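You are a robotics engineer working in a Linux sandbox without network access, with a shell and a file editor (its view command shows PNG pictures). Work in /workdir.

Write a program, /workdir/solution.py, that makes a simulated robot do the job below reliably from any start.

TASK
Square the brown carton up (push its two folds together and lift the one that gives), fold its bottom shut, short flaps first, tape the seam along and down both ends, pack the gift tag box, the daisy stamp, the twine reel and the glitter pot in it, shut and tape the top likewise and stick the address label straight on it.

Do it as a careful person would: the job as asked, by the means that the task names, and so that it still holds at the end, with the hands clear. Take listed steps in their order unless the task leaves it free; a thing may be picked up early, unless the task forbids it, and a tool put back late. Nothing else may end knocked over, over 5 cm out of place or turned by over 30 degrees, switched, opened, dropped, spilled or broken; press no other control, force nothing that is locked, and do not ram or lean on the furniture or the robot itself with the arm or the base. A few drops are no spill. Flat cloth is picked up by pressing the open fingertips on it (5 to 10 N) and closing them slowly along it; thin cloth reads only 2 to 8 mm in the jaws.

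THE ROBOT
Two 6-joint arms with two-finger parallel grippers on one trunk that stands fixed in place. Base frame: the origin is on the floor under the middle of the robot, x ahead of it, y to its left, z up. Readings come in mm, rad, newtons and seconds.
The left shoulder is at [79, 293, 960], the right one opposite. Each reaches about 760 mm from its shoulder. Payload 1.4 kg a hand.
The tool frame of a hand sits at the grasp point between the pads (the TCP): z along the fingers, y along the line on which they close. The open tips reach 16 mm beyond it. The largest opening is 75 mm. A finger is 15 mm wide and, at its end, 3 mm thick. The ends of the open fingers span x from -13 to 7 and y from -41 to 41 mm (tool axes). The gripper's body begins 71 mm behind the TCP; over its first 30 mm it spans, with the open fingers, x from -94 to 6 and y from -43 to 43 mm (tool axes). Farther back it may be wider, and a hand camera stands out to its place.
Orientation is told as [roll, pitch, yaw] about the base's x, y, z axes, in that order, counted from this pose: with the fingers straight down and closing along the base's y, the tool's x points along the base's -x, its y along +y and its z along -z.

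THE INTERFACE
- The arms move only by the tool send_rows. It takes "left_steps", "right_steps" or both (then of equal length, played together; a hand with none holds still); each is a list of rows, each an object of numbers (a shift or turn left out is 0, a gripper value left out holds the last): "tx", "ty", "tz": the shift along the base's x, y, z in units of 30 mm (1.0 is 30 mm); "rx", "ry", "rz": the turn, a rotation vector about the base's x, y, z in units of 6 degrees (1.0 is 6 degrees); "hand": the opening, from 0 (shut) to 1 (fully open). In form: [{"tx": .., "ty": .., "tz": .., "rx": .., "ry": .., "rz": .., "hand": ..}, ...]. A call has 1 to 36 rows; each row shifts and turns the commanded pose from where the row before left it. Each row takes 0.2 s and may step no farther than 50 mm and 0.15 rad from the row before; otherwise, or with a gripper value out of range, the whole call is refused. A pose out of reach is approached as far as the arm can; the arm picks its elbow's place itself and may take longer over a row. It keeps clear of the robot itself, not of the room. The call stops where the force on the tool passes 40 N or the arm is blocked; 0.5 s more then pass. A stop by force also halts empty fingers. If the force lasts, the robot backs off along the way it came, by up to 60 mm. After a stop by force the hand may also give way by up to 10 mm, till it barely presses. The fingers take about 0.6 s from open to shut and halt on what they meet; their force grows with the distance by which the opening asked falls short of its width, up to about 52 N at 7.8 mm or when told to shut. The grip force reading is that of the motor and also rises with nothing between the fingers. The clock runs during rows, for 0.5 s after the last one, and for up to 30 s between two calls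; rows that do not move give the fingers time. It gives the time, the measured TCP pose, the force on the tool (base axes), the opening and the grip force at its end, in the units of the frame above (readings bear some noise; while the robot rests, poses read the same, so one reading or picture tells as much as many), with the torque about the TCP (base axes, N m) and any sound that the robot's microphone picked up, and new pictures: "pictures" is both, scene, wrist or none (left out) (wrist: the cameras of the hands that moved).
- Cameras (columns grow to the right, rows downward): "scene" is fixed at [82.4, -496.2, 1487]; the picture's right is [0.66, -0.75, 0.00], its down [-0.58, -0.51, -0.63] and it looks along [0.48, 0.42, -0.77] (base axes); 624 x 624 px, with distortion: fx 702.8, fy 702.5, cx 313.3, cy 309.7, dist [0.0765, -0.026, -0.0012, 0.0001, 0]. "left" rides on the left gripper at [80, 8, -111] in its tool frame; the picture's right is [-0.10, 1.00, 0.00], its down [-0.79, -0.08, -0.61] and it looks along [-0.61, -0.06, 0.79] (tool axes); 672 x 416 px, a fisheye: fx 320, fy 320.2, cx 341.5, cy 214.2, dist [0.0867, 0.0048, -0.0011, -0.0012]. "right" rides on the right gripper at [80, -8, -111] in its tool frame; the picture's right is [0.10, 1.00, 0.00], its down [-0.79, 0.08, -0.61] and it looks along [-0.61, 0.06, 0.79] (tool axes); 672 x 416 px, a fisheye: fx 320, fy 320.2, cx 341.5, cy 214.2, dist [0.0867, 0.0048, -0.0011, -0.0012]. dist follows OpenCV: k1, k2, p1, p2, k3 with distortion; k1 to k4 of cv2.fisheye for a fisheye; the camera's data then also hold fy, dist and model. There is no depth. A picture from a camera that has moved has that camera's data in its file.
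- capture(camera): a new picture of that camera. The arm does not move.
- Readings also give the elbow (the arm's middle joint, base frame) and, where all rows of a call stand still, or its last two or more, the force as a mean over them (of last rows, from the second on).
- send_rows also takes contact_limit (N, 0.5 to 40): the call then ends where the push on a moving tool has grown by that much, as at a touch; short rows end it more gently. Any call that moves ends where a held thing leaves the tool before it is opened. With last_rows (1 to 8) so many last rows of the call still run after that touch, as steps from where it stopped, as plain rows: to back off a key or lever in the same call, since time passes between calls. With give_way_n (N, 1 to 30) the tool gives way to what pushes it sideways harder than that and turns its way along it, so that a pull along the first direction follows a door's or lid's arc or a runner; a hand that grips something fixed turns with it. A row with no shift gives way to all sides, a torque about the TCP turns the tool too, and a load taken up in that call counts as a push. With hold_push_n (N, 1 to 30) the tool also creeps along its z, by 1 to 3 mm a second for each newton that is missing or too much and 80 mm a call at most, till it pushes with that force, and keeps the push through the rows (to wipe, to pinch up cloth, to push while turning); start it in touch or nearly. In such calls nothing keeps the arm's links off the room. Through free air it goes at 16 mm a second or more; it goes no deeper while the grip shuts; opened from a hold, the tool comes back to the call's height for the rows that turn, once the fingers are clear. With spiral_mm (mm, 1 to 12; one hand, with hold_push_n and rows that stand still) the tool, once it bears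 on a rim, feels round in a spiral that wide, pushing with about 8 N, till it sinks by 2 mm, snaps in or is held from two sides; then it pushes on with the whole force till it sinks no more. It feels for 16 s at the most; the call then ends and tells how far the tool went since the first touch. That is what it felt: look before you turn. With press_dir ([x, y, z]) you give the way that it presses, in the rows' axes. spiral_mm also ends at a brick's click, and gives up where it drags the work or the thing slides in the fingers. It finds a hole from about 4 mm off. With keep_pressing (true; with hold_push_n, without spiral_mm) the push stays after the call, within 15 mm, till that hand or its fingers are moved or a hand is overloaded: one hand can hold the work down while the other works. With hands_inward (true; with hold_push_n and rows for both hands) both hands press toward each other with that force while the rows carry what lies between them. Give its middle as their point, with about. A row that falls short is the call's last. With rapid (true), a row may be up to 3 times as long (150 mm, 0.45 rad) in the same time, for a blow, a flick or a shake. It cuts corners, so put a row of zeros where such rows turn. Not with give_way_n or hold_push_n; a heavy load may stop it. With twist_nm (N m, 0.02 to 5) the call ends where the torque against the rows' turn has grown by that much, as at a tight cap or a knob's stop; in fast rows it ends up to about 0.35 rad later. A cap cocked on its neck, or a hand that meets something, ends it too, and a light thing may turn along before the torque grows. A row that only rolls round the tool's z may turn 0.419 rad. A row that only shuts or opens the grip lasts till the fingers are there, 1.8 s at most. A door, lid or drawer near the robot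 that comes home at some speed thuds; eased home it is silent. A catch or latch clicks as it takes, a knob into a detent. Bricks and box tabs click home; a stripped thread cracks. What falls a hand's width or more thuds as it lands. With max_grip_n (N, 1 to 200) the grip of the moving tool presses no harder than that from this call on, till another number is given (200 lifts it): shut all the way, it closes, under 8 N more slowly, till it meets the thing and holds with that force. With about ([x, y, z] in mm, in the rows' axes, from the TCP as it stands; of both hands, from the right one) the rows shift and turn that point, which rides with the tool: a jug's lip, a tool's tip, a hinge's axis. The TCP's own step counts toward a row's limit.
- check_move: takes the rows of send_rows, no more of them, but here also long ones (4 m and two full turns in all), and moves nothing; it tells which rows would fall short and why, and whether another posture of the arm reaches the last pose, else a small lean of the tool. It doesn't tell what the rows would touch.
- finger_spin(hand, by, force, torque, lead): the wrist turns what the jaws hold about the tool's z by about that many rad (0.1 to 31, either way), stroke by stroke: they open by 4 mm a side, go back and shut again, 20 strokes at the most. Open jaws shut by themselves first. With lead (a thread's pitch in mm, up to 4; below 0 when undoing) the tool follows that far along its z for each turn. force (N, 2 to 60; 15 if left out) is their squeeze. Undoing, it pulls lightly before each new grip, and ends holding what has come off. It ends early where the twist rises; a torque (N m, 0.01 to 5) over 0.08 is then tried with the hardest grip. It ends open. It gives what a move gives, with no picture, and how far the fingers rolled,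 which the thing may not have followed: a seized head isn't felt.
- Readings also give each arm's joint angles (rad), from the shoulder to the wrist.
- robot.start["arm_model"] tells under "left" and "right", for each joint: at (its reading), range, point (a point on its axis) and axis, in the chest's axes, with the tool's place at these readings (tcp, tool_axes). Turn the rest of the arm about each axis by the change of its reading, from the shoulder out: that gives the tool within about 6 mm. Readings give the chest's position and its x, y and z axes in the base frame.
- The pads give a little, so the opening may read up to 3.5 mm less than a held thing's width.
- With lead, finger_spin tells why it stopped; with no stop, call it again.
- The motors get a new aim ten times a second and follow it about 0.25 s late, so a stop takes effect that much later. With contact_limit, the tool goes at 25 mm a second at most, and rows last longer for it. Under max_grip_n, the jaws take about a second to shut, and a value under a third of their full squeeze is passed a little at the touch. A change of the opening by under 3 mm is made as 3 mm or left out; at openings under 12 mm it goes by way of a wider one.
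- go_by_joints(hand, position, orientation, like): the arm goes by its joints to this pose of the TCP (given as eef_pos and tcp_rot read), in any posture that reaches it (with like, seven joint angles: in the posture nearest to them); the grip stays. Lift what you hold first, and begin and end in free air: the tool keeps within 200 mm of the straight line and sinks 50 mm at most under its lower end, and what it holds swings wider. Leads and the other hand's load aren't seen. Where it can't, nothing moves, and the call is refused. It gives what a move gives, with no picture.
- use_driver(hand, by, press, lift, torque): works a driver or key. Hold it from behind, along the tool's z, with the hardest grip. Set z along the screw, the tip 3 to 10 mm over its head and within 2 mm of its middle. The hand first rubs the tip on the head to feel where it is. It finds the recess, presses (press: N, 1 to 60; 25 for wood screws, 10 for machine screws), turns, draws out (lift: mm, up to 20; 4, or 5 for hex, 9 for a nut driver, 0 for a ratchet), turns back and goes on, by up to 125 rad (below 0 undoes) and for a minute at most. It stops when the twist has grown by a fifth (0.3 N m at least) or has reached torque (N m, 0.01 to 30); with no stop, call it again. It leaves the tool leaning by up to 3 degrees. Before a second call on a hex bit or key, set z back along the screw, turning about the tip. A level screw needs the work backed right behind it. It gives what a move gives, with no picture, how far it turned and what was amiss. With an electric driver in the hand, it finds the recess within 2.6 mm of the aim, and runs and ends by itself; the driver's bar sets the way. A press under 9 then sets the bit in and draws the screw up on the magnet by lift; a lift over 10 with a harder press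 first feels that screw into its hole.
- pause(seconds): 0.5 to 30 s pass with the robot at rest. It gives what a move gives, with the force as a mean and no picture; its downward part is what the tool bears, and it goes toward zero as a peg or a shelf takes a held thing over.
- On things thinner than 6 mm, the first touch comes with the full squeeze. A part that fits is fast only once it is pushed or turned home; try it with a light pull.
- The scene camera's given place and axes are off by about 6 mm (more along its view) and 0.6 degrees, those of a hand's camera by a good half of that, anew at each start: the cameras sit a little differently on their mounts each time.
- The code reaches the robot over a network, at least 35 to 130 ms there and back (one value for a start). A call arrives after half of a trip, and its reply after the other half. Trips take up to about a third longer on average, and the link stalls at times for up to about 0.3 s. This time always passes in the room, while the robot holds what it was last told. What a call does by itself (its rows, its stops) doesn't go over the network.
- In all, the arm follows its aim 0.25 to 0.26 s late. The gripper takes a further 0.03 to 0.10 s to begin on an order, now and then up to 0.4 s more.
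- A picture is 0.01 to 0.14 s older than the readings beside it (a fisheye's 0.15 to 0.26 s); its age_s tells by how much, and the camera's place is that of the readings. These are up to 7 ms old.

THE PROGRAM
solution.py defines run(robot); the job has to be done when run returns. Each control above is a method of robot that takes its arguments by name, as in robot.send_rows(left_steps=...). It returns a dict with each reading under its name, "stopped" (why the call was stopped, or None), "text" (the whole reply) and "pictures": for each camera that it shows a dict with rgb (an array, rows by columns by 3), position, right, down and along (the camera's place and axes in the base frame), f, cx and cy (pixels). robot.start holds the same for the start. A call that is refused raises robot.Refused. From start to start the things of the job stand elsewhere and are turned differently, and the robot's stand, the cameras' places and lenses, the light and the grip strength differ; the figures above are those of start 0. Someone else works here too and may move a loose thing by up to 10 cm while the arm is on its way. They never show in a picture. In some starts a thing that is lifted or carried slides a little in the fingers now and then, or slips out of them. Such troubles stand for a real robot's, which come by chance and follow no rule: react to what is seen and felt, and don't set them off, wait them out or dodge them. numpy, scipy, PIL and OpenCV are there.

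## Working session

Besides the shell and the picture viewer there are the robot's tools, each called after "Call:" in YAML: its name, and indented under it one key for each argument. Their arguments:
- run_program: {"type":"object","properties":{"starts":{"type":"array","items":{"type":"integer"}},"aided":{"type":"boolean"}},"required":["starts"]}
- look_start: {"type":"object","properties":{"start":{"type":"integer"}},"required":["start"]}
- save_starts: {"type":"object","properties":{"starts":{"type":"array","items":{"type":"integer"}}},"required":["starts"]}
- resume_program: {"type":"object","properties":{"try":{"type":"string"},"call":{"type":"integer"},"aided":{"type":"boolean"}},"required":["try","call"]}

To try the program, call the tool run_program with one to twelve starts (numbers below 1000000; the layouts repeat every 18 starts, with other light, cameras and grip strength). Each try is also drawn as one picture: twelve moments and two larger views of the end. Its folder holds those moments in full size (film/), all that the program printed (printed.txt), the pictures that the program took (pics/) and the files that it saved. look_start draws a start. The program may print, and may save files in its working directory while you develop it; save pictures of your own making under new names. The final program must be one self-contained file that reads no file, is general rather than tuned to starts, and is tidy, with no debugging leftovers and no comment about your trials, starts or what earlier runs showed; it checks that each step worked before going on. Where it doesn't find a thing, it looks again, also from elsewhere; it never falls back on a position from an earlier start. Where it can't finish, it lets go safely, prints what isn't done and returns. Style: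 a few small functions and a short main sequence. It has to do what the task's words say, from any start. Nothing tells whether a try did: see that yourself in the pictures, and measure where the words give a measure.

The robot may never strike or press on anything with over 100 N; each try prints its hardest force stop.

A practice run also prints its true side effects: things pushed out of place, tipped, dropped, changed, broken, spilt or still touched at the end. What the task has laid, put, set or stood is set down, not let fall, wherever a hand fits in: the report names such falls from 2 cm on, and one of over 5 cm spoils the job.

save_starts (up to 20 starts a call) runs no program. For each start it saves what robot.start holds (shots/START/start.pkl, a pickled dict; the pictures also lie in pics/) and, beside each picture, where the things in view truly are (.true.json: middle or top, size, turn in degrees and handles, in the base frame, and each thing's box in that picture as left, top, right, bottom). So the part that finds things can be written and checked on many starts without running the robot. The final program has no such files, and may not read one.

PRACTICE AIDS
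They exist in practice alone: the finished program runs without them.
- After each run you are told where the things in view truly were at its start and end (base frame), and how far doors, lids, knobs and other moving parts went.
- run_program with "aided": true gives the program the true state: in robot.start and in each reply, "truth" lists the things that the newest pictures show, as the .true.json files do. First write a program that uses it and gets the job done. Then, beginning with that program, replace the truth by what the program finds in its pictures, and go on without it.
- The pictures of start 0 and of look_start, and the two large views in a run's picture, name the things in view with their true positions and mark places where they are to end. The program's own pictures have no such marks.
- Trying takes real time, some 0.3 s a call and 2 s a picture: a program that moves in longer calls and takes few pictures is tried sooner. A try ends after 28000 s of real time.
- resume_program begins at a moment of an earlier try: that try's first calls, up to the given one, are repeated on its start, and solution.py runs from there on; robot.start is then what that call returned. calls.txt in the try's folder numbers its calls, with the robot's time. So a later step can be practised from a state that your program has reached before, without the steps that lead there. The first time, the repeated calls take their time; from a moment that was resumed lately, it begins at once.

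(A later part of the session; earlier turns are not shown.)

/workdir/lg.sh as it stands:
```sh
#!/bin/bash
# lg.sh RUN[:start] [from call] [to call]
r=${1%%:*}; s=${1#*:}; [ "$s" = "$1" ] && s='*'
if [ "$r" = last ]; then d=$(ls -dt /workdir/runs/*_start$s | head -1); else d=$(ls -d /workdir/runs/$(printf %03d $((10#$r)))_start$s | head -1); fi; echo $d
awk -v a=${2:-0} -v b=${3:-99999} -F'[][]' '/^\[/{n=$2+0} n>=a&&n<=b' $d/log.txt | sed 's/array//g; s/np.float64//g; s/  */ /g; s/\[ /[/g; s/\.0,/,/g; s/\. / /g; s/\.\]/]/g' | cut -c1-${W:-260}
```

View /workdir/runs/106_start139/film.png

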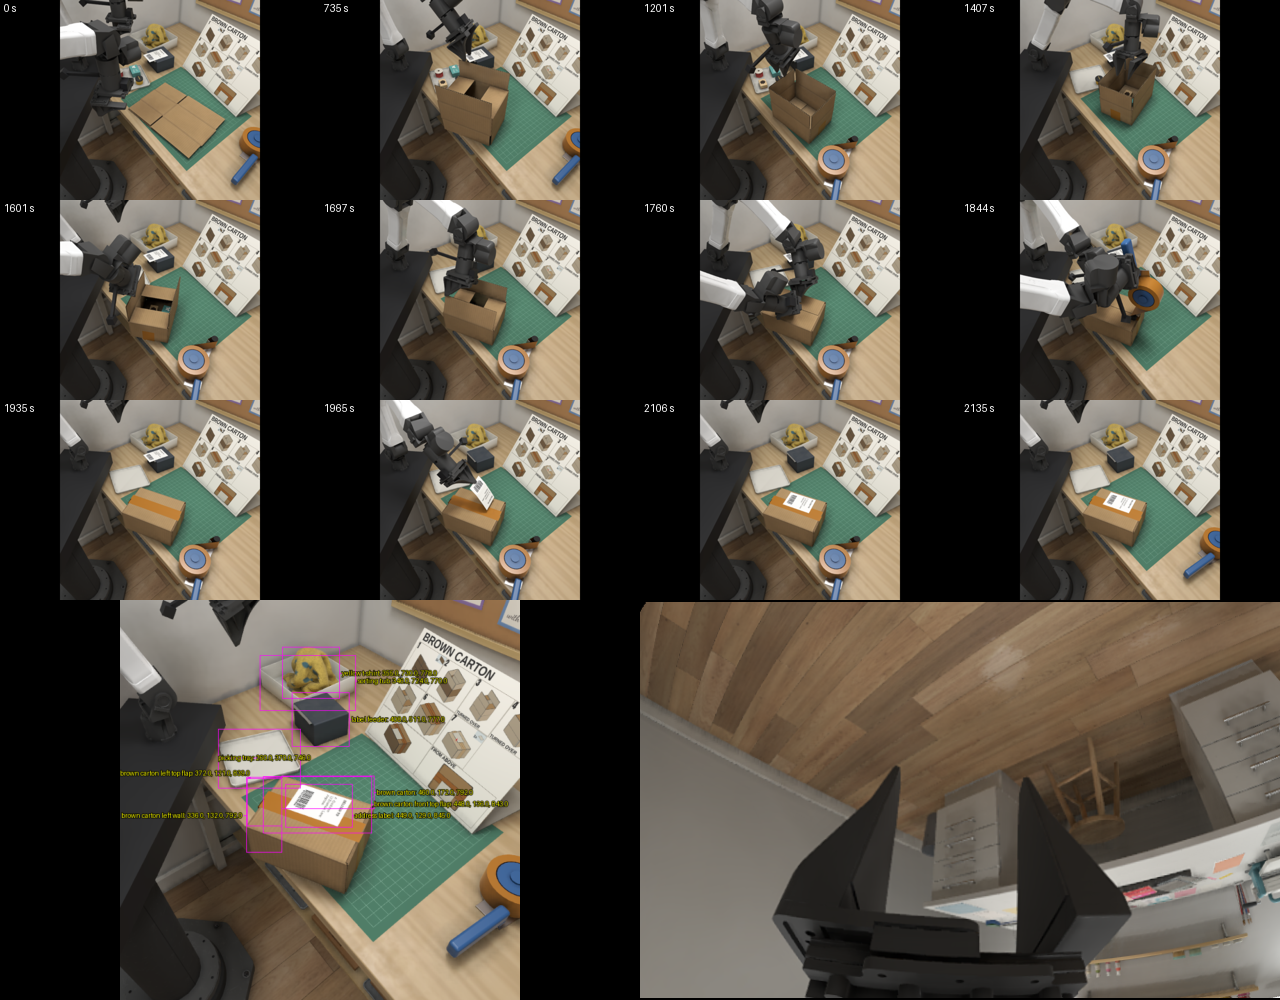

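```bash
cd /workdir && sed -n 511,522p runs/106_start140/trace.txt | cut -c1-420; W=200 ./lg.sh 106:140 0 130 | head -30; W=200 ./lg.sh 106:140 516 545; cat src/e_cal.py; cd dev; DRAW=0 python3 sheet.py 106:140 trouble,hub 0,0,624,624 420 3; ls ../runs/106_start140/*.pkl | tail -30
```

```text
511 t=1008.4 send_rows [('right_steps', 2), ('left_steps', 2)] tape_end/run_tape/tape/roll/work stopped=None L [417.5, 121.2, 938.5] F[-3.2, 1.0, 14.5] w22.4 R [590.9, 30.8, 1087.6] F[7.7, 3.2, -3.4] w22.0 
512 t=1009.6 send_rows [('right_steps', 3), ('left_steps', 3)] tape_end/run_tape/tape/roll/work stopped=None L [418.8, 120.4, 939.7] F[-2.7, 1.1, 16.4] w22.4 R [584.2, 33.5, 1089.5] F[14.3, 0.6, -3.4] w22.0 heard: rip
513 t=1011.5 send_rows [('right_steps', 6), ('left_steps', 6)] tape_end/run_tape/tape/roll/work stopped=None L [418.8, 120.5, 939.7] F[-4.2, 1.4, 17.0] w22.4 R [575.0, 38.3, 1116.3] F[11.8, -2.4, -6.0] w21.6 heard: rip
514 t=1012.4 send_rows [('right_steps', 1), ('left_steps', 1)] tape_end/run_tape/tape/roll/work stopped=None L [418.8, 120.5, 939.7] F[-3.8, 2.6, 16.3] w22.4 R [574.9, 38.4, 1119.6] F[10.9, -2.4, -6.8] w21.6 heard: rip
515 t=1013.7 send_rows [('right_steps', 1), ('left_steps', 1)] tape_end/run_tape/tape/roll/work stopped=stopped in row 1 (right hand): the arm was blocked; the commanded pose is now the measured one L [427.0, 119.0, 948.7] F[-1.1, 1.2, 3.1] w22.4 R [582.5, 31.4, 1098.0] F[1.1, 0.0, -2.8] w21.6 stops so far: 1 | stopped in row 1 (right hand): the arm was blocked; the commanded pose is now the measured one
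516 t=1015.9 send_rows [('right_steps', 7), ('left_steps', 7)] tape_end/run_tape/tape/roll/work stopped=None L [419.8, 117.9, 939.6] F[-3.8, 2.0, 14.5] w22.0 R [548.4, 67.4, 1142.9] F[9.6, 4.3, -2.3] w21.6 stops so far: 1
517 t=1015.9 capture [('camera', 'scene')] troubled/snap/look stopped=None  
518 t=1017.6 send_rows [('left_steps', 5)] withdraw/ease_off stopped=None L [422.2, 117.3, 943.3] F[-2.8, 2.8, 1.2] w22.0 stops so far: 1
519 t=1019.2 send_rows [('right_steps', 5)] withdraw/ease_off stopped=None R [530.3, 83.6, 1163.6] F[-8.2, -5.3, -7.4] w21.6 stops so far: 1
520 t=1021.2 send_rows [('left_steps', 3), ('max_grip_n', 200)] withdraw/let_go/grip stopped=None L [431.3, 117.3, 956.4] F[-0.9, 0.3, 2.1] w44.4 left hand out of reach, approached as far as the arm can: row 1 (row 1: the arm can't take that pose from this posture; short by 0.0 mm and 0.087 rad) | heard: snap | stops so far: 1
521 t=1022.5 send_rows [('left_steps', 4)] withdraw/let_go stopped=None L [401.4, 125.4, 988.0] F[0.2, -0.3, -2.9] w44.4 stops so far: 1
522 t=1026.4 send_rows [('left_steps', 16)] withdraw/let_go/rest/travel stopped=None L [229.4, 450.6, 1036.4] F[0.2, -0.6, -1.6] w44.4 stops so far: 1
/workdir/runs/106_start140
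[0] CHECKPOINT 0 t 0 real 0 cpu 1
[0] ===== measure the cameras and arms
[30] cells [0 0] [-6511.8 -5788.4 0 ]
[30] left 8 8 [0.3 -0.7 -0.1 2.7 -1.7 -0.1] [-0.3 -2.8 3.5] [8.8 1.1 -3.6]
[58] cells [0 0] [-986.1 -348.1 0 ]
[58] right 8 2 [-0.1 0.2 -0 3.2 -1.7 -1.1] [2.5 -0.8 -2 ] [2.3 11.4 0.5]
[58] TROUBLE the right arm could not be measured against the mat persist/calibrate/expect
[59] [506 237 742] -45.0 0 trouble
[95] cells [0 0] [-5612.2 -5257.4 0 ]
[95] left 8 8 [0.3 -0.7 -0.1 2.8 -1.6 -0.1] [0.3 -2.9 4.2] [8.8 0.4 -3.3]
[123] cells [0 0] [-1779.9 -1704.5 0 ]
[123] right 8 3 [-0.2 0.2 0.2 3.4 -1.2 -1.5] [-0.4 5 1.8] [5.5 8.6 -0.7]
[123] TROUBLE the right arm could not be measured against the mat persist/calibrate/expect
[124] [506 237 742] -45.0 0 trouble
/workdir/runs/106_start140
[516] TROUBLE a hand has lost its work persist/tape_end/run_tape/tape/roll/work/expect
[517] [427 27 864] -30.0 88 lb90 bb90 fb90 rb90 lw87 trouble
[520] STOPPED short [([0., 0])] withdraw/let_go/grip
[533] fit 18 [(-2, np.int64(145), np.int64(84))]
[533] fit 114 [(-2, np.int64(145), np.int64(84)), (-2, np.int64(145), np.int64(84))]
[534] fit 18 [(-2, np.int64(146), np.int64(85)), (-13, np.int64(119), np.int64(122)), (6, np.int64(147), np.int64(102))]
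[534] fit 114 [(-2, np.int64(146), np.int64(85)), (-13, np.int64(119), np.int64(122)), (6, np.int64(147), np.int64(102)), (-2, np.int64(146), np.int64(85)), (-16, np.int64(145), np.int64(93)), (6, np.
[534] fit 220 [(-2, np.int64(146), np.int64(85)), (-13, np.int64(119), np.int64(122)), (6, np.int64(147), np.int64(102)), (-2, np.int64(146), np.int64(85)), (-16, np.int64(145), np.int64(93)), (6, np.
[534] TROUBLE the carton is not to be seen as it should stand persist/tape_end/locate/expect
[535] [423 25 864] -31.0 88 lb89 bb53 lw87 trouble
[542] fit 18 [(-2, np.int64(137), np.int64(94))]
[542] fit 114 [(-2, np.int64(137), np.int64(94)), (-2, np.int64(137), np.int64(94))]
[543] fit 18 [(-2, np.int64(144), np.int64(86)), (-12, np.int64(113), np.int64(127)), (6, np.int64(153), np.int64(96))]
[543] fit 114 [(-2, np.int64(144), np.int64(86)), (-12, np.int64(113), np.int64(127)), (6, np.int64(153), np.int64(96)), (-2, np.int64(144), np.int64(86)), (-16, np.int64(142), np.int64(96)), (6, np.i
[543] fit 220 [(-2, np.int64(144), np.int64(86)), (-12, np.int64(113), np.int64(127)), (6, np.int64(153), np.int64(96)), (-2, np.int64(144), np.int64(86)), (-16, np.int64(142), np.int64(96)), (6, np.i
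[543] TROUBLE the carton is not to be seen as it should stand persist/tape_end/locate/expect
[544] [423 25 864] -31.0 88 lb89 bb53 lw87 trouble


def survey_poses(rig, arm, view, chart):
    """Hand poses of varied posture from which the camera sees many cells of the bare mat."""
    mount, room, poses = inv(arm.reading) @ view.told, rig.around(arm), []
    rows, cols = np.nonzero(cv2.erode(chart, np.ones((7, 7)))[::10, ::10] > 0)
    bare = apply(rig.mat, np.column_stack([GRID * cols - 500, GRID * rows - 500, 0 * rows]))
    for tilt, swing, roll, height in ((5, 0, 0, 270), (10, 25, 55, 250), (25, -10, 85, 300), (0, -25, 30, 230),
                                      (30, 0, -10, 330), (5, -25, -55, 250), (20, 15, -85, 290), (0, 25, -30, 230)):
        options = []
        for more, x, y in itertools.product(range(0, 50, 7), (-80, 0, 60, 120), range(-180, 181, 90)):
            target = apply(rig.mat, (x, y, 0))
            R = turn(Z, arm.bearing(target)) @ turn(Y, -tilt - more) @ turn(X, swing) @ turn(Z, roll) @ DOWN
            look = R @ mount[:3, :3] @ unit(vec(0, -0.3, 1))
            T = pose(target - look * height / max(-look[2], 0.5) - R @ mount[:3, 3], R)
            q, margin = arm.joints(T)
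            if margin > 0.12 and T[2, 3] > TABLE + 110 and apply(inv(rig.mat), T[:3, 3])[0] < 60 and T[0, 3] > 220 and room_left(arm, q, room) > 40:
                rays = apply(T, mount[:3, 3]) - bare
                sharp = view.focal[0] * GRID * rays[:, 2] / (rays**2).sum(1) > 10
                shown = (np.abs(view.project(bare, T @ mount) - (336, 110)) < (320, 100)).all(1)
                options.append((min((sharp & shown).sum(), 90) * (1 - more / 100) - abs(y) / 200, T))
        poses += [max(options, key=lambda option: option[0])[1]] if options else []
    return poses


def fit_errors(arm, shots, level_mm):
    """Fits the arm's errors to the places of its camera, which are sure to so many mm in the level. Returns the shots that agree."""
    def misses(x):
        pairs = [(view.T, arm.camera(view, reading, x * SPREAD)) for view, reading in shots]
        return np.reshape([np.r_[(B - A)[:3, 3] / (level_mm, level_mm, 0.6), rotvec((inv(A) @ B)[:3, :3]) / 0.002] for A, B in pairs], (-1, 6))

    x = np.zeros(len(SPREAD))
    for loss in ("soft_l1", "linear"):
        x = least_squares(lambda x: np.r_[misses(x).ravel(), x], x, loss=loss, max_nfev=25).x
        shots = [shot for shot, miss in zip(shots, misses(x)) if np.linalg.norm(miss) < 7]
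    arm.errors = x * SPREAD
    return shots


def fit_arm(arm, shots, mat, chart):
    """Fits the arm's errors to its pictures of the mat, whose cells are told apart by all of them together. Returns how many agree."""
    shots = fit_errors(arm, [(view, reading) for view, reading in shots if lock_hand_view(view, mat)], 30)
    if not shots:
        return 0
    offs = vec(*[(view.T - arm.camera(view, reading))[:3, 3] @ mat[:3, :2] for view, reading in shots])
    common = np.angle(np.exp(2j * np.pi * offs / GRID).sum(0)) * GRID / (2 * np.pi)
    for (view, _), cells in zip(shots, np.round((common - offs) / GRID)):
        view.T = pose(mat[:3, :2] @ cells * GRID) @ view.T
    scores = sum(outline_scores(view, mat, chart) for view, _ in shots)
    note("cells", CELLS[scores.argmax()], np.sort(scores)[-3:] - scores.max())
    for view, _ in shots:
        view.T = pose(mat[:3, :2] @ CELLS[scores.argmax()]) @ view.T
    return len(fit_errors(arm, shots, 0.6))


def calibrate(rig):
    """Measures the scene camera and both arms against the mat."""
    rig.park(rig.right, 90)
    rig.park(rig.left)
    rig.gains = 1
    scene = rig.look()
    rig.gains = balance([scene])
    scene.tint(rig.gains)
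    rig.mat = find_mat(scene)
    rig.expect(rig.mat is not None, "the cutting mat was not found")
    rig.scene_camera = scene.T
    rig.places = {"table": rig.mat, "room": rig.mat, "trunk": np.eye(4), "leaflet": find_leaflet(scene, rig.mat)}
    chart = mat_map(scene, rig.mat)
    for arm in rig.arms:
        rig.park(arm)
        arm.gains, shots = 1, []
        for T in survey_poses(rig, arm, rig.look(arm), chart):
            rig.follow({arm: [T]}, speed=45)
            arm.accept()
            shots.append((rig.look(arm), arm.reading))
        arm.gains = balance([view for view, _ in shots])
        for view, _ in shots:
            view.tint(arm.gains)
        agree = fit_arm(arm, shots, rig.mat, chart)
        note(arm.side, len(shots), agree, np.degrees(arm.errors[:6]), arm.errors[6:9], arm.errors[12:15])
        rig.expect(agree >= 4, f"the {arm.side} arm could not be measured against the mat")
        rig.rest(arm)
/workdir/runs/106_start140 9
../runs/106_start140/v_0276_carton.pkl
../runs/106_start140/v_0289_carton.pkl
../runs/106_start140/v_0299_bent.pkl
../runs/106_start140/v_0304_carton.pkl
../runs/106_start140/v_0332_folded.pkl
../runs/106_start140/v_0339_carton.pkl
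../runs/106_start140/v_0348_bent.pkl
../runs/106_start140/v_0353_carton.pkl
../runs/106_start140/v_0377_folded.pkl
../runs/106_start140/v_0383_carton.pkl
../runs/106_start140/v_0384_carton.pkl
../runs/106_start140/v_0399_carton.pkl
../runs/106_start140/v_0402_find_gun.pkl
../runs/106_start140/v_0416_find_gun.pkl
../runs/106_start140/v_0420_find_gun.pkl
../runs/106_start140/v_0431_bent.pkl
../runs/106_start140/v_0436_carton.pkl
../runs/106_start140/v_0444_bent.pkl
../runs/106_start140/v_0449_carton.pkl
../runs/106_start140/v_0470_pressed.pkl
../runs/106_start140/v_0474_carton.pkl
../runs/106_start140/v_0479_find_gun.pkl
../runs/106_start140/v_0485_find_gun.pkl
../runs/106_start140/v_0494_hub.pkl
../runs/106_start140/v_0501_hub.pkl
../runs/106_start140/v_0517_trouble.pkl
../runs/106_start140/v_0535_trouble.pkl
../runs/106_start140/v_0544_trouble.pkl
../runs/106_start140/v_0553_trouble.pkl
../runs/106_start140/v_0562_trouble.pkl
```

View /workdir/v/a.png

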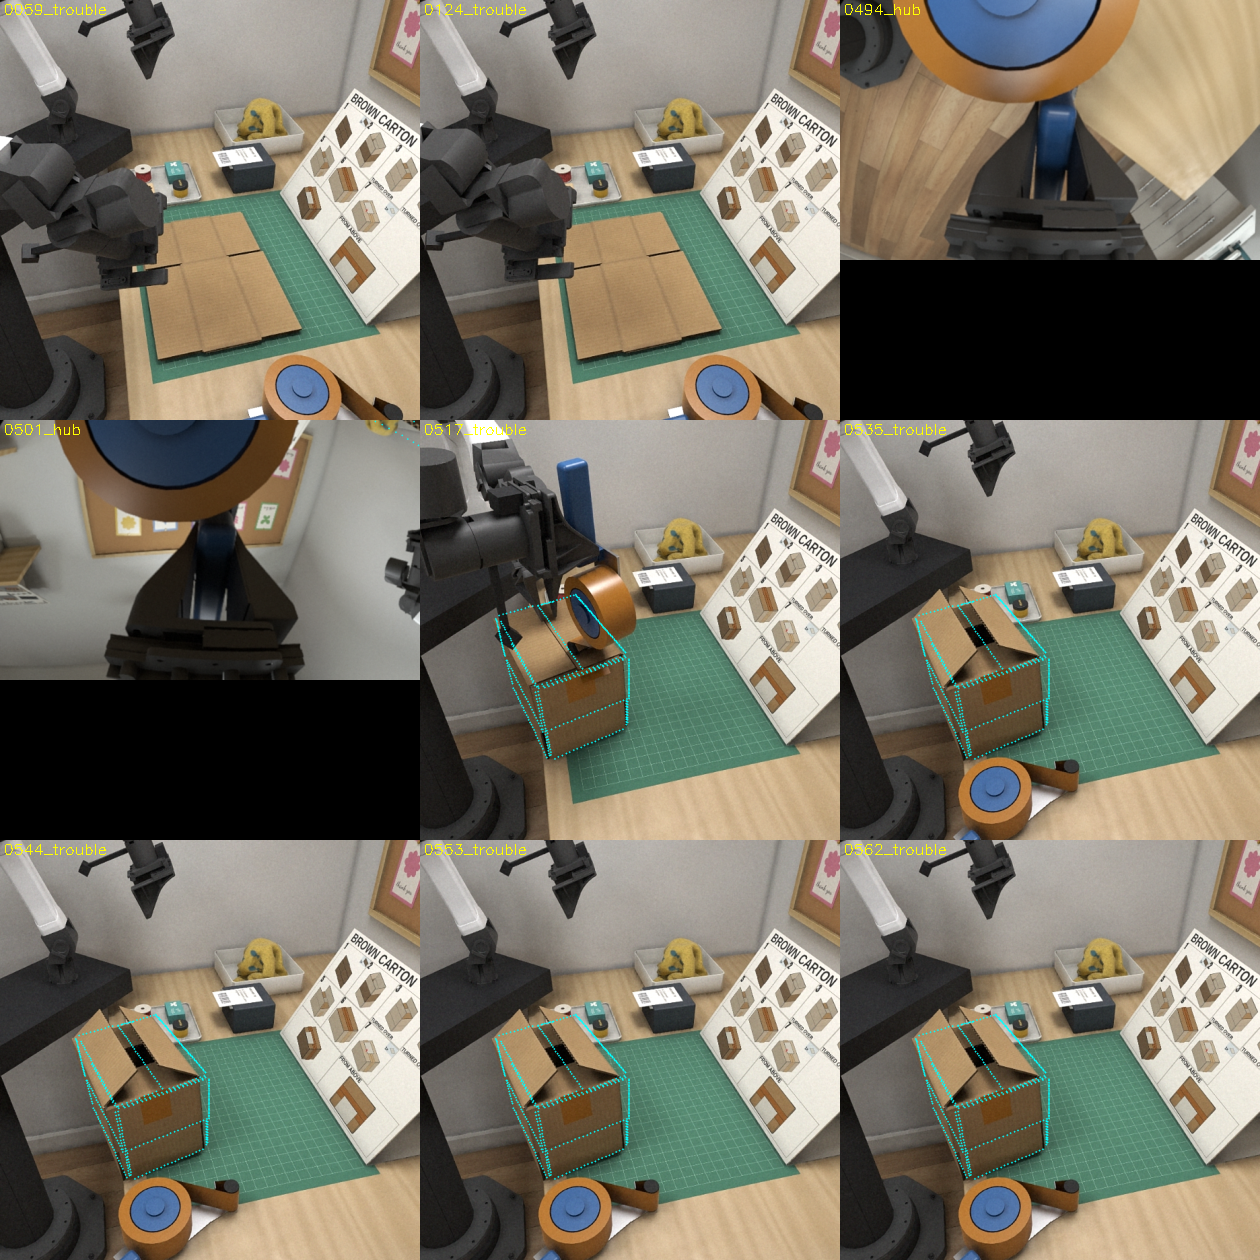

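```bash
cd /workdir && grep -h -B2 -A3 "stopped=stopped.*blocked" runs/105_start113/trace.txt runs/105_start122/trace.txt | sed 's/send_rows//; s/stopped=stopped in row/STOP/; s/(right hand): the arm was blocked; the commanded pose is now the measured one//g' | cut -c1-230 | head -70; sed -n 976,984p runs/106_start139/trace.txt | cut -c1-250
```

```text
369 t=793.7  [('right_steps', 7), ('max_grip_n', 200)] tape_end/run_tape/lift_gun/take_gun/grip stopped=None R [612.7, -98.1, 770.0] F[-0.4, -1.5, 2.7] w22.2 
370 t=795.3  [('right_steps', 5)] tape_end/run_tape/lift_gun/move stopped=None R [612.4, -100.6, 789.7] F[14.2, 4.6, -5.8] w21.8 
371 t=804.2  [('right_steps', 36)] tape_end/run_tape/tape/travel STOP 36  R [708.0, 52.3, 1120.6] F[1.6, 0.1, -0.6] w21.8 stops so far: 1 | stopped in row 36 
372 t=804.2 capture [('camera', 'scene')] troubled/snap/look stopped=None  
373 t=805.6  [('left_steps', 3), ('max_grip_n', 200)] withdraw/grip stopped=None L [219.7, 446.2, 1031.0] F[0.2, -0.3, 0.6] w21.8 stops so far: 1
374 t=807.0  [('left_steps', 4)] withdraw stopped=None L [216.5, 444.3, 1087.7] F[-2.1, -2.2, -4.5] w21.8 stops so far: 1
--
418 t=889.8  [('right_steps', 7), ('max_grip_n', 200)] tape_end/run_tape/lift_gun/take_gun/grip stopped=None R [607.1, -104.6, 771.2] F[-2.9, -2.0, 2.0] w21.8 stops so far: 1
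419 t=891.2  [('right_steps', 4)] tape_end/run_tape/lift_gun/move stopped=None R [604.4, -106.5, 785.6] F[6.5, 2.7, -6.6] w21.8 stops so far: 1
420 t=900.1  [('right_steps', 36)] tape_end/run_tape/tape/travel STOP 36  R [708.4, 51.7, 1125.7] F[1.9, 0.4, -2.3] w21.8 stops so far: 2 | stopped in row 36 
421 t=900.1 capture [('camera', 'scene')] troubled/snap/look stopped=None  
422 t=901.6  [('left_steps', 3), ('max_grip_n', 200)] withdraw/grip stopped=None L [220.3, 441.4, 1032.4] F[0.5, 0.0, 0.2] w44.0 stops so far: 2
423 t=903.0  [('left_steps', 4)] withdraw stopped=None L [216.2, 438.1, 1089.5] F[-0.9, -2.4, -4.1] w44.0 stops so far: 2
--
468 t=986.5  [('right_steps', 7), ('max_grip_n', 200)] tape_end/run_tape/lift_gun/take_gun/grip stopped=None R [608.4, -100.3, 768.9] F[-5.2, -1.2, 3.1] w21.8 stops so far: 2
469 t=988.1  [('right_steps', 5)] tape_end/run_tape/lift_gun/move stopped=None R [609.5, -101.6, 786.9] F[11.4, 2.8, -5.5] w21.8 stops so far: 2
470 t=997.1  [('right_steps', 36)] tape_end/run_tape/tape/travel STOP 36  R [709.1, 50.2, 1134.3] F[1.4, 1.1, -1.6] w21.8 stops so far: 3 | stopped in row 36 
471 t=997.1 capture [('camera', 'scene')] troubled/snap/look stopped=None  
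472 t=998.6  [('left_steps', 3), ('max_grip_n', 200)] withdraw/grip stopped=None L [218.1, 444.9, 1030.7] F[-0.8, -0.3, 0.3] w67.0 stops so far: 3
473 t=999.9  [('left_steps', 4)] withdraw stopped=None L [213.4, 439.4, 1086.3] F[-1.8, -1.4, -4.9] w67.0 stops so far: 3
--
444 t=882.2  [('right_steps', 7), ('max_grip_n', 200)] tape_end/run_tape/lift_gun/take_gun/grip stopped=None R [635.2, -121.9, 784.4] F[4.7, 2.0, -0.1] w21.8 
445 t=883.6  [('right_steps', 4)] tape_end/run_tape/lift_gun/move stopped=None R [640.0, -121.9, 811.7] F[4.9, 0.2, -5.7] w21.8 
446 t=892.5  [('right_steps', 36)] tape_end/run_tape/tape/travel STOP 36  R [644.8, -23.6, 1127.6] F[-0.4, 0.7, -1.5] w21.8 stops so far: 1 | stopped in row 36 
447 t=892.5 capture [('camera', 'scene')] troubled/snap/look stopped=None  
448 t=894.0  [('left_steps', 3), ('max_grip_n', 200)] withdraw/grip stopped=None L [240.1, 467.5, 1031.8] F[0.1, 0.1, -0.1] w21.8 stops so far: 1
449 t=895.4  [('left_steps', 4)] withdraw stopped=None L [238.4, 464.5, 1089.4] F[-2.1, -2.2, -5.3] w21.8 stops so far: 1
--
471 t=938.3  [('right_steps', 4)] tape_end/run_tape/lift_gun/move stopped=None R [637.8, -121.1, 811.9] F[14.7, 3.7, -4.9] w21.8 stops so far: 1
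472 t=946.8  [('right_steps', 36)] tape_end/run_tape/tape/travel stopped=None R [711.1, 18.9, 1200.0] F[-10.3, -4.6, -5.0] w21.8 stops so far: 1
473 t=950.7  [('right_steps', 14)] tape_end/run_tape/tape/travel STOP 14  R [636.7, 71.9, 1055.2] F[1.1, 0.2, -2.5] w21.8 stops so far: 2 | stopped in row 14 
474 t=950.7 capture [('camera', 'scene')] troubled/snap/look stopped=None  
475 t=952.2  [('left_steps', 3), ('max_grip_n', 200)] withdraw/grip stopped=None L [241.3, 462.3, 1037.2] F[-0.8, 0.1, -0.3] w44.1 stops so far: 2
476 t=953.5  [('left_steps', 4)] withdraw stopped=None L [236.6, 459.5, 1093.9] F[-1.4, -4.8, -7.1] w44.1 stops so far: 2
477 t=954.8  [('left_steps', 3)] withdraw/rest/travel stopped=None L [240.5, 464.9, 1034.7] F[2.2, 2.0, 2.3] w44.1 stops so far: 2
478 t=963.7  [('right_steps', 36)] withdraw/put_back/travel STOP 36  R [663.1, -14.0, 1054.7] F[-0.6, -0.6, -2.8] w21.8 stops so far: 3 | stopped in row 36 
479 t=963.7 capture [('camera', 'scene')] troubled/snap/look stopped=None  
480 t=965.2  [('left_steps', 3), ('max_grip_n', 200)] withdraw/grip stopped=None L [240.5, 464.5, 1034.2] F[-0.3, 0.8, -0.3] w67.1 stops so far: 3
481 t=966.6  [('left_steps', 4)] withdraw stopped=None L [236.5, 459.6, 1090.4] F[-2.5, -2.8, -5.1] w67.1 stops so far: 3
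--
505 t=1009.1  [('right_steps', 7), ('max_grip_n', 200)] tape_end/run_tape/lift_gun/take_gun/grip stopped=None R [642.6, -120.6, 788.3] F[-8.1, -1.9, 1.7] w21.8 stops so far: 3
506 t=1010.5  [('right_steps', 4)] tape_end/run_tape/lift_gun/move stopped=None R [640.7, -121.3, 800.4] F[0.9, 0.2, -5.5] w21.8 stops so far: 3
507 t=1019.5  [('right_steps', 36)] tape_end/run_tape/tape/travel STOP 36  R [725.5, 21.9, 1158.1] F[5.0, 1.9, -2.4] w21.8 stops so far: 4 | stopped in row 36 
508 t=1019.5 capture [('camera', 'scene')] troubled/snap/look stopped=None  
509 t=1021.0  [('left_steps', 3), ('max_grip_n', 200)] withdraw/grip stopped=None L [242.2, 466.0, 1036.6] F[0.4, -0.6, -1.2] w74.9 stops so far: 4
510 t=1022.4  [('left_steps', 4)] withdraw stopped=None L [237.4, 460.4, 1093.7] F[-1.8, -1.8, -4.7] w74.9 stops so far: 4
--
578 t=1143.2  [('right_steps', 2), ('left_steps', 2)] tape_end/run_tape/tape/roll/work stopped=None L [410.1, 141.6, 939.2] F[-2.8, 1.6, 15.1] w23.0 R [598.4, 87.7, 1076.1] F[8.2, 2.8, -3.6] w21.8 stops so far: 4
579 t=1143.9  [('right_steps', 1), ('left_steps', 1)] tape_end/run_tape/tape/roll/work stopped=None L [410.1, 141.6, 939.2] F[-2.0, 1.2, 16.2] w23.0 R [594.7, 88.6, 1092.0] F[12.1, 4.8, -3.0] w21.8 stops so far: 4
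580 t=1145.7  [('right_steps', 3), ('left_steps', 3)] tape_end/run_tape/tape/roll/work STOP 3  L [419.9, 137.3, 950.0] F[-1.0, 1.0, 2.4] w22.6 R [600.9, 87.0, 1074.6] F[0.4, -1.1, -2.4] w21.8 heard: rip | stops so far: 5 | stopped
581 t=1148.5  [('right_steps', 8), ('left_steps', 8)] tape_end/run_tape/tape/roll/work STOP 8  L [422.6, 133.3, 951.7] F[-0.6, 0.1, 1.9] w22.6 R [603.9, 89.2, 1083.6] F[-0.6, -0.9, -3.4] w21.8 heard: rip | stops so far: 6 | stoppe
582 t=1150.7  [('right_steps', 8), ('left_steps', 8)] tape_end/run_tape/tape/roll/work stopped=None L [410.4, 137.5, 938.9] F[-5.4, 1.2, 16.0] w22.2 R [593.5, 93.4, 1099.0] F[13.2, 2.7, -2.8] w21.8 heard: rip | stops so far: 6
583 t=1153.0  [('right_steps', 6), ('left_steps', 6)] tape_end/run_tape/tape/roll/work STOP 6  L [422.5, 131.6, 952.7] F[-1.1, -0.5, 4.0] w22.6 R [593.9, 88.2, 1108.0] F[0.0, -2.3, -3.2] w21.8 heard: rip | stops so far: 7 | stoppe
584 t=1155.3  [('right_steps', 8), ('left_steps', 8)] tape_end/run_tape/tape/roll/work stopped=None L [408.0, 137.3, 940.7] F[-2.9, -1.6, 17.4] w22.2 R [577.6, 95.4, 1128.3] F[13.5, -0.4, -3.5] w21.8 heard: rip | stops so far: 7
585 t=1156.3  [('right_steps', 1), ('left_steps', 1)] tape_end/run_tape/tape/roll/work stopped=None L [407.9, 137.4, 940.6] F[-4.4, -1.6, 18.2] w22.2 R [577.6, 95.2, 1128.2] F[14.0, 0.9, -3.1] w21.8 stops so far: 7
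586 t=1157.9  [('right_steps', 3), ('left_steps', 3)] tape_end/run_tape/tape/roll/work stopped=None L [408.1, 137.4, 937.6] F[-1.8, -1.2, 15.4] w22.2 R [580.5, 90.2, 1132.8] F[-0.4, -0.7, -6.3] w21.8 stops so far: 7
--
593 t=1163.5  [('right_steps', 1)] tape_end/run_tape/tape/roll/work stopped=None R [574.0, 102.7, 1148.3] F[-10.8, -4.4, -6.0] w21.8 stops so far: 7
594 t=1165.0  [('right_steps', 4)] tape_end/run_tape/tape/roll/work stopped=None R [572.3, 103.9, 1137.5] F[14.3, 7.1, 0.2] w21.8 stops so far: 7
595 t=1166.2  [('right_steps', 1)] tape_end/run_tape/tape/roll/work STOP 1  R [577.1, 99.6, 1130.0] F[0.0, -1.4, -2.6] w21.8 stops so far: 8 | stopped in row 1 
596 t=1168.1  [('right_steps', 6)] tape_end/run_tape/tape/roll/work stopped=None R [558.4, 115.3, 1155.8] F[13.9, 7.0, 0.2] w21.8 stops so far: 8
597 t=1169.5  [('right_steps', 4)] tape_end/run_tape/tape/roll/work stopped=None R [533.4, 116.3, 1154.4] F[1.8, 0.7, -2.3] w21.8 stops so far: 8
598 t=1170.3  [('right_steps', 1)] tape_end/run_tape/tape/roll/work stopped=None R [534.3, 115.3, 1153.3] F[-0.5, -0.6, -4.1] w21.8 stops so far: 8
976 t=1947.7 capture [('camera', 'scene')] stick_label/lay_label/find/look stopped=None  
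977 t=1949.0 pause [('seconds', 0.5)] stick_label/lay_label/snap/look/wait stopped=None  
978 t=1949.0 capture [('camera', 'left')] stick_label/lay_label/snap/look stopped=None  
979 t=1950.8 send_rows [('left_steps', 5)] stick_label/lay_label/move stopped=None L [344.3, 469.0, 836.9] F[-3.6, -2.2, 1.3] w33.8 
980 t=1952.0 send_rows [('left_steps', 6)] stick_label/lay_label/grip stopped=stopped in row 2 (left hand): the force on the tool passed its limit at 40 N (the readings are from after the stop); the commanded pose is now the measured one L [356.5, 47
981 t=1955.5 send_rows [('left_steps', 14)] stick_label/lay_label stopped=None L [329.9, 459.4, 919.5] F[0.8, 1.5, -2.6] w0.0 stops so far: 1, the hardest at 40 N
982 t=1962.2 send_rows [('left_steps', 27)] stick_label/lay_label/travel stopped=None L [424.2, 134.4, 951.4] F[-2.0, 2.6, -0.2] w0.0 stops so far: 1, the hardest at 40 N
983 t=1963.0 send_rows [('left_steps', 1)] stick_label/lay_label/travel/move stopped=None L [428.2, 136.4, 957.2] F[2.8, -1.9, -1.2] w0.0 stops so far: 1, the hardest at 40 N
984 t=1963.8 send_rows [('left_steps', 1)] stick_label/lay_label/travel/move stopped=None L [426.3, 133.6, 957.8] F[2.7, -1.9, -0.1] w0.0 stops so far: 1, the hardest at 40 N
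```

```bash
cd /workdir; grep -h "\] right 8\|\] left 8\|\] right 7\|\] left 7" runs/106*/log.txt runs/105_start1{13,21,22}/log.txt | cut -c1-100 | awk '{printf "%s:%s/%s ", $2,$4,$3}'; echo; W=200 ./lg.sh 106:140 124 200 | head -12; W=170 ./lg.sh 106:127 385 470 | grep -v "fit\|plan\|CHECKP\|approach"| head -48;  W=170 ./lg.sh 106:131 450 540 | grep -v "fit\|plan\|CHECKP\|approach"| head -28; ls runs/106_start140/pics | head -60 | tr '\n' ' '
```

```text
left:8/8 right:8/8 left:8/8 right:8/8 left:8/8 right:5/8 left:8/8 right:8/8 left:8/8 right:8/8 left:8/8 right:8/8 left:8/8 right:5/8 left:8/8 right:2/8 left:8/8 right:3/8 left:8/8 right:4/8 left:7/8 right:8/8 left:8/8 right:8/8 left:8/8 right:4/8 left:8/8 right:3/8 left:8/8 right:6/8 
/workdir/runs/106_start140
[124] [506 237 742] -45.0 0 trouble
[160] cells [0 0] [-5404 -2815.4 0 ]
[160] left 8 8 [0.4 -0.6 -0.1 2.7 -1.7 -0.1] [0.2 -2.4 3.1] [9 0.6 -3.7]
[188] cells [0 0] [-1910.8 -1071 0 ]
[188] right 8 4 [-0.1 0.1 0.2 3.8 -1.3 -1.3] [-0.2 3.7 2.8] [8.3 6.4 -2.1]
[189] CHECKPOINT 1 t 294.1 real 315 cpu 41
[189] ===== find the things
[191] find gun scene score 0.70 moved [32.1 3.3]
[192] find feeder scene score 0.70 moved [53.6 1.3] err [-3.6 0.4] -1.2
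[193] find tray scene score 0.59 moved [36.5 0.3] err [4.1 -6.3] -0.2
[194] find gift tag box scene score 0.67 moved [58.6 3 ] err [-1.3 -2.7] -3.2
/workdir/runs/106_start127
[391] located [437.6 -121.8 867 ] shear 0.8 moved [0.5 0.2] err [-2.2 -5.4 1 ] -1.2 tilt 90 flaps [90 90 90 90] 
[392] ===== turn the carton over
[393] located [437.6 -121.8 867 ] shear 0.8 moved [0 0] err [-2.2 -5.4 1 ] -1.3 tilt 90 flaps [90 90 90 90] 
[393] rehearsed trial [0] 1.8
[402] play 5.186245047334419
[403] play -0.13720033388400624
[404] [386 -179 866] -42.0 90 bb90 fb90 lb92 rb91 lw90 r [0.6 1 1.2] [4.4 4.8 0 ] l [0.6 0.8 -4.6] [-4.4 -4.8 0 ]
[406] [386 -182 866] -39.0 86 bb90 fb90 lb92 rb91 lw90 r [1.6 -0.4 -1.2] [4.2 4.9 1.1] l [1 -2 2] [-4 -5.1 -0.9]
[407] [387 -185 866] -38.0 85 bb90 fb90 lb92 rb91 lw90 r [2.1 -0.3 -7 ] [3.8 4.9 2 ] l [-4.1 -5.3 5.2] [-3.4 -5.2 -1.9]
[410] [391 -179 866] -38.0 90 bb90 lb92 fb90 rb91 lw90 r [-4.6 -1 -1.9] [3.3 5.1 0.9] l [18.7 16.5 4.7] [-0.5 -5.5 -3.4]
[411] [392 -178 866] -38.0 90 bb90 lb92 fb90 rb91 lw90 r [-3.1 -2.4 -4.3] [2.2 4.2 1.1] l [3.6 6 15.8] [1.3 -4.7 -4 ]
[413] [395 -174 866] -38.0 90 bb90 lb92 fb90 rb90 lw90 r [-0.9 -2 -3 ] [1.4 3.4 0.8] l [-3.6 3.1 10.9] [1.3 -3.8 -3.3]
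[414] [399 -167 866] -38.0 90 bb90 fb90 lb92 rb90 lw90 r [-0.5 -3.1 -3.6] [1 2.7 0.7] l [-2.1 2.1 10.1] [1.2 -3.2 -3.1]
[415] [404 -158 866] -38.0 90 fb90 bb90 lb92 rb90 lw90 r [-0.1 -1.8 -5.8] [0.7 2 1.1] l [-3 -1 4.9] [1.2 -2.7 -3.3]
[416] [408 -154 866] -37.0 90 fb90 lb92 bb90 rb90 lw90 76.0 [-0.4 -2.7 3.8] [1.6 -1.4 -7.4]
[417] [406 -157 866] -37.0 90 fb90 lb92 bb90 rb90 lw90 82.0 [-2.7 -2.6 -8.1] [5.3 1.9 3.8]
[418] [402 -162 866] -37.0 89 fb90 lb92 bb90 rb90 ft5 lw90 87.0 [-4.7 -0.2 -19 ] [1.4 0.8 2.1]
[419] [400 -164 866] -37.0 88 fb90 lb92 bb90 rb90 ft6 lw90 90.0 [-7.3 1.6 -26.8] [1.5 0.7 2.9]
[420] [402 -161 866] -38.0 90 fb90 lb92 bb90 rb90 lw90 90.0 [-1.1 -1 1.6] [-0.4 0.1 2.3]
[423] located [448.1 -104 867 ] shear 0.7 moved [60.6 168.3] err [-2 -2.8 1 ] -1.5 tilt 90 flaps [90 90 90 90] 
[423] TROUBLE the carton did not turn over persist/turn_over/expect
[424] [402 -161 866] -38.0 90 trouble
[431] located [448.1 -104.1 867 ] shear 0.7 moved [0 0.1] err [-2 -2.9 1 ] -1.4 tilt 90 flaps [90 90 90 90] 
[431] rehearsed trial [0] 2.4
[439] play 4.334953069856283
[440] play 0.8998086840738326
[441] [398 -162 867] -39.0 90 bb90 fb90 lb92 rb90 lw90 r [1.1 0.3 -1 ] [4.1 5 0 ] l [1.5 -0.1 -2.8] [-4.1 -5 0 ]
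[442] [397 -168 866] -37.0 86 bb90 fb90 lb92 rb90 lw89 r [1.2 -1.2 -3.6] [3.9 5.1 1 ] l [0.8 -3.2 5.4] [-3.6 -5.3 -1.4]
[445] [395 -172 866] -36.0 83 bb90 fb90 lb92 rb90 lw89 r [2.3 -1.8 -8.9] [4.4 5.6 -0.9] l [-3 -7 6.8] [-3.5 -5.6 -1 ]
[447] [401 -176 853] -29.0 59 fb90 bb90 lb92 rb90 lw89 r [-1.4 2.3 4.3] [4 5.3 -0.7] l [0.9 3.4 -6.1] [-3.5 -5 -1 ]
[450] [402 -174 838] -27.0 47 fb90 bb90 lb92 rb90 lw89 r [-0.6 0.5 6.1] [1.8 3.2 1.6] l [4.6 6.7 -7.2] [-2.1 -3 -2.6]
[451] [402 -172 826] -26.0 43 fb90 bb90 lb92 rb90 lw89 r [1.3 -0 0.2] [0.8 1.6 2.1] l [-2.9 -1.3 -2.1] [-1.2 -1.6 -2.9]
[452] [406 -167 808] -22.0 32 fb90 bb90 lb92 rb90 lw89 r [0.5 0.3 -0.2] [0.5 0.9 2 ] l [-2.2 -2 -3.9] [-0.9 -0.8 -2.8]
[453] [409 -155 787] -19.0 22 fb90 bb90 lb92 rb90 lw89 r [0.9 0.1 -1 ] [0.4 0.5 2.2] l [-0.6 -3.6 -5.2] [-0.8 -0.3 -3.1]
[454] [413 -144 773] -20.0 15 fb90 bb90 lb92 rb90 lw89 76.0 [-2.8 -3.4 -4.2] [2.9 0.6 3.9]
[455] [418 -130 756] -22.0 7 fb90 bb90 lb91 rb90 lw89 82.0 [-6 -4.6 -1.6] [5.4 3.6 4.8]
[456] [416 -135 756] -23.0 7 fb90 bb90 lb91 rb90 lw89 87.0 [-10.2 -3.7 -13.3] [2.3 0.5 4 ]
[457] [411 -146 748] -22.0 6 fb90 bb90 lb91 rb90 ft5 lw89 90.0 [-7 0.5 -11.5] [3.1 -0.9 4.2]
[458] [410 -139 742] -22.0 0 fb90 lb91 rb90 bb90 lw89 90.0 [-3.1 -0.5 -1.1] [1.7 -0.3 0.4]
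[461] located [408.1 -144.1 818.5] shear -0.0 moved [20.2 0.1] err [-1.9 -5.1 -0.2] -0.7 tilt 0 flaps [0 0 0 0] 
[466] pinched [2.6]
[467] [463 -33 802] -23.0 77 bb90 lb90 lw89 raised [4.3 -1.1 6.4]
[468] [458 -49 792] -24.0 90 bb90 lb90 bt10 lw89 stood [2.6 -4.7 -7.6]
/workdir/runs/106_start131
[458] located [471.9 133.8 867 ] shear 0.6 moved [3.2 0.7] err [-1.5 -3.1 1 ] -0.5 tilt 90 flaps [90 90 90 90] lb92 bb90 fb90 lw89
[459] ===== turn the carton over
[460] located [471.9 133.8 867 ] shear 0.6 moved [0 0] err [-1.5 -3.1 1 ] -0.5 tilt 90 flaps [90 90 90 90] lb92 bb90 fb90 lw89
[460] rehearsed trial [0] 2.0
[474] play 7.528459704056422
[475] play 0.28023397142308154
[476] [431 67 866] -33.0 90 bb90 fb90 lb91 rb94 lw89 r [0.4 -0.8 -3.6] [3.4 5.5 0 ] l [-0.7 0.4 -2.1] [-3.4 -5.5 0 ]
[479] [429 66 866] -34.0 90 bb90 fb90 lb91 rb94 lw89 r [5.2 -5 -6.4] [4 5.4 -0.1] l [-2.5 -2.2 1.5] [-3.3 -5.6 -0.6]
[482] [445 59 866] -28.0 85 bb90 fb90 lb91 rb94 lw89 r [-2.1 -1.2 -13.5] [4.2 5.8 -1.3] l [-3.9 -6.9 2.3] [-3.9 -5.6 -0.3]
[485] [449 67 866] -28.0 90 bb90 lb90 fb90 rb94 lw89 r [-4.4 -6.7 -6.1] [2.9 5.6 -0.7] l [14.7 19.5 2.6] [-0.2 -5 -2.2]
[486] [453 70 866] -28.0 90 bb90 lb90 fb90 rb94 lw89 r [-2.7 -7.9 -9 ] [2.1 4.5 -0.5] l [-0.6 7.7 7.7] [1.5 -3.7 -3.1]
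[487] [457 76 866] -27.0 90 bb90 lb90 fb90 rb93 lw89 r [-3.1 -6.5 -4.6] [1.6 3.4 -0.6] l [-3.4 2.2 6.1] [1.8 -2.5 -2.9]
[488] [460 83 866] -27.0 90 fb90 bb90 lb90 rb93 lw89 r [-3.1 -4.9 -5.5] [1 2.2 -0.4] l [-3.1 0.9 8 ] [1.7 -1.8 -2.7]
[489] [464 92 866] -26.0 90 fb90 lb90 bb90 rb93 lw89 r [-3.2 -4.9 -6.7] [0.7 1.3 0.1] l [-2.4 -2.1 9.5] [1.5 -1.4 -2.9]
[490] [463 90 866] -26.0 90 fb90 lb90 bb90 rb93 lw89 76.0 [-4.1 -7.7 2.2] [3.9 -0.5 -3.3]
[491] [457 78 865] -26.0 90 fb90 lb90 bb90 rb93 ft10 lw89 82.0 [-0.4 -4.5 -7.4] [6.4 4.3 7.1]
[492] [456 68 864] -26.0 89 fb90 lb90 bb90 rb93 ft15 lw89 87.0 [-0.1 -1.7 -17.5] [4.9 -1.8 5.7]
[493] [457 62 864] -26.0 89 fb90 lb90 bb90 rb93 ft16 lw89 90.0 [-1.6 0.7 -23.9] [0.9 -0.9 6.7]
[494] [464 77 866] -26.0 90 fb90 lb90 bb90 rb93 ft3 lw89 90.0 [0.3 -1.1 1.7] [1.1 -1.1 5.8]
[498] located [497 144 867] shear 0.7 moved [58.3 162.3] err [-1.2 -1.6 1 ] -1.2 tilt 90 flaps [90 90 90 90] lb90 bb90 fb90 lw89
[498] TROUBLE the carton did not turn over persist/turn_over/expect
[499] [464 77 866] -26.0 90 lb90 bb90 fb90 lw89 trouble
[506] located [497 144 867] shear 0.6 moved [0 0.1] err [-1.4 -1.6 1 ] -1.3 tilt 90 flaps [90 90 90 90] lb90 bb90 fb90 lw89
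[506] rehearsed trial [0] 2.3
[519] play 7.743935693122041
[520] play 0.3580621317083275
[521] [462 74 866] -29.0 90 bb90 fb90 lb90 rb93 ft3 lw89 r [0.2 -0.6 -4.1] [3 5.8 0 ] l [-1.4 0.8 -1.8] [-3 -5.8 0 ]
000_left.json 000_left.png 000_right.json 000_right.png 000_scene.json 000_scene.png 004_scene.json 004_scene.png 007_left.json 007_left.png 011_left.json 011_left.png 014_left.json 014_left.png 018_left.json 018_left.png 021_left.json 021_left.png 025_left.json 025_left.png 028_left.json 028_left.png 032_left.json 032_left.png 035_left.json 035_left.png 041_right.json 041_right.png 044_right.json 044_right.png 048_right.json 048_right.png 051_right.json 051_right.png 055_right.json 055_right.png 058_right.json 058_right.png 062_right.json 062_right.png 065_right.json 065_right.png 069_right.json 069_right.png 070_scene.json 070_scene.png 081_scene.json 081_scene.png 084_left.json 084_left.png 088_left.json 088_left.png 091_left.json 091_left.png 095_left.json 095_left.png 098_left.json 098_left.png 102_left.json 102_left.png 
```

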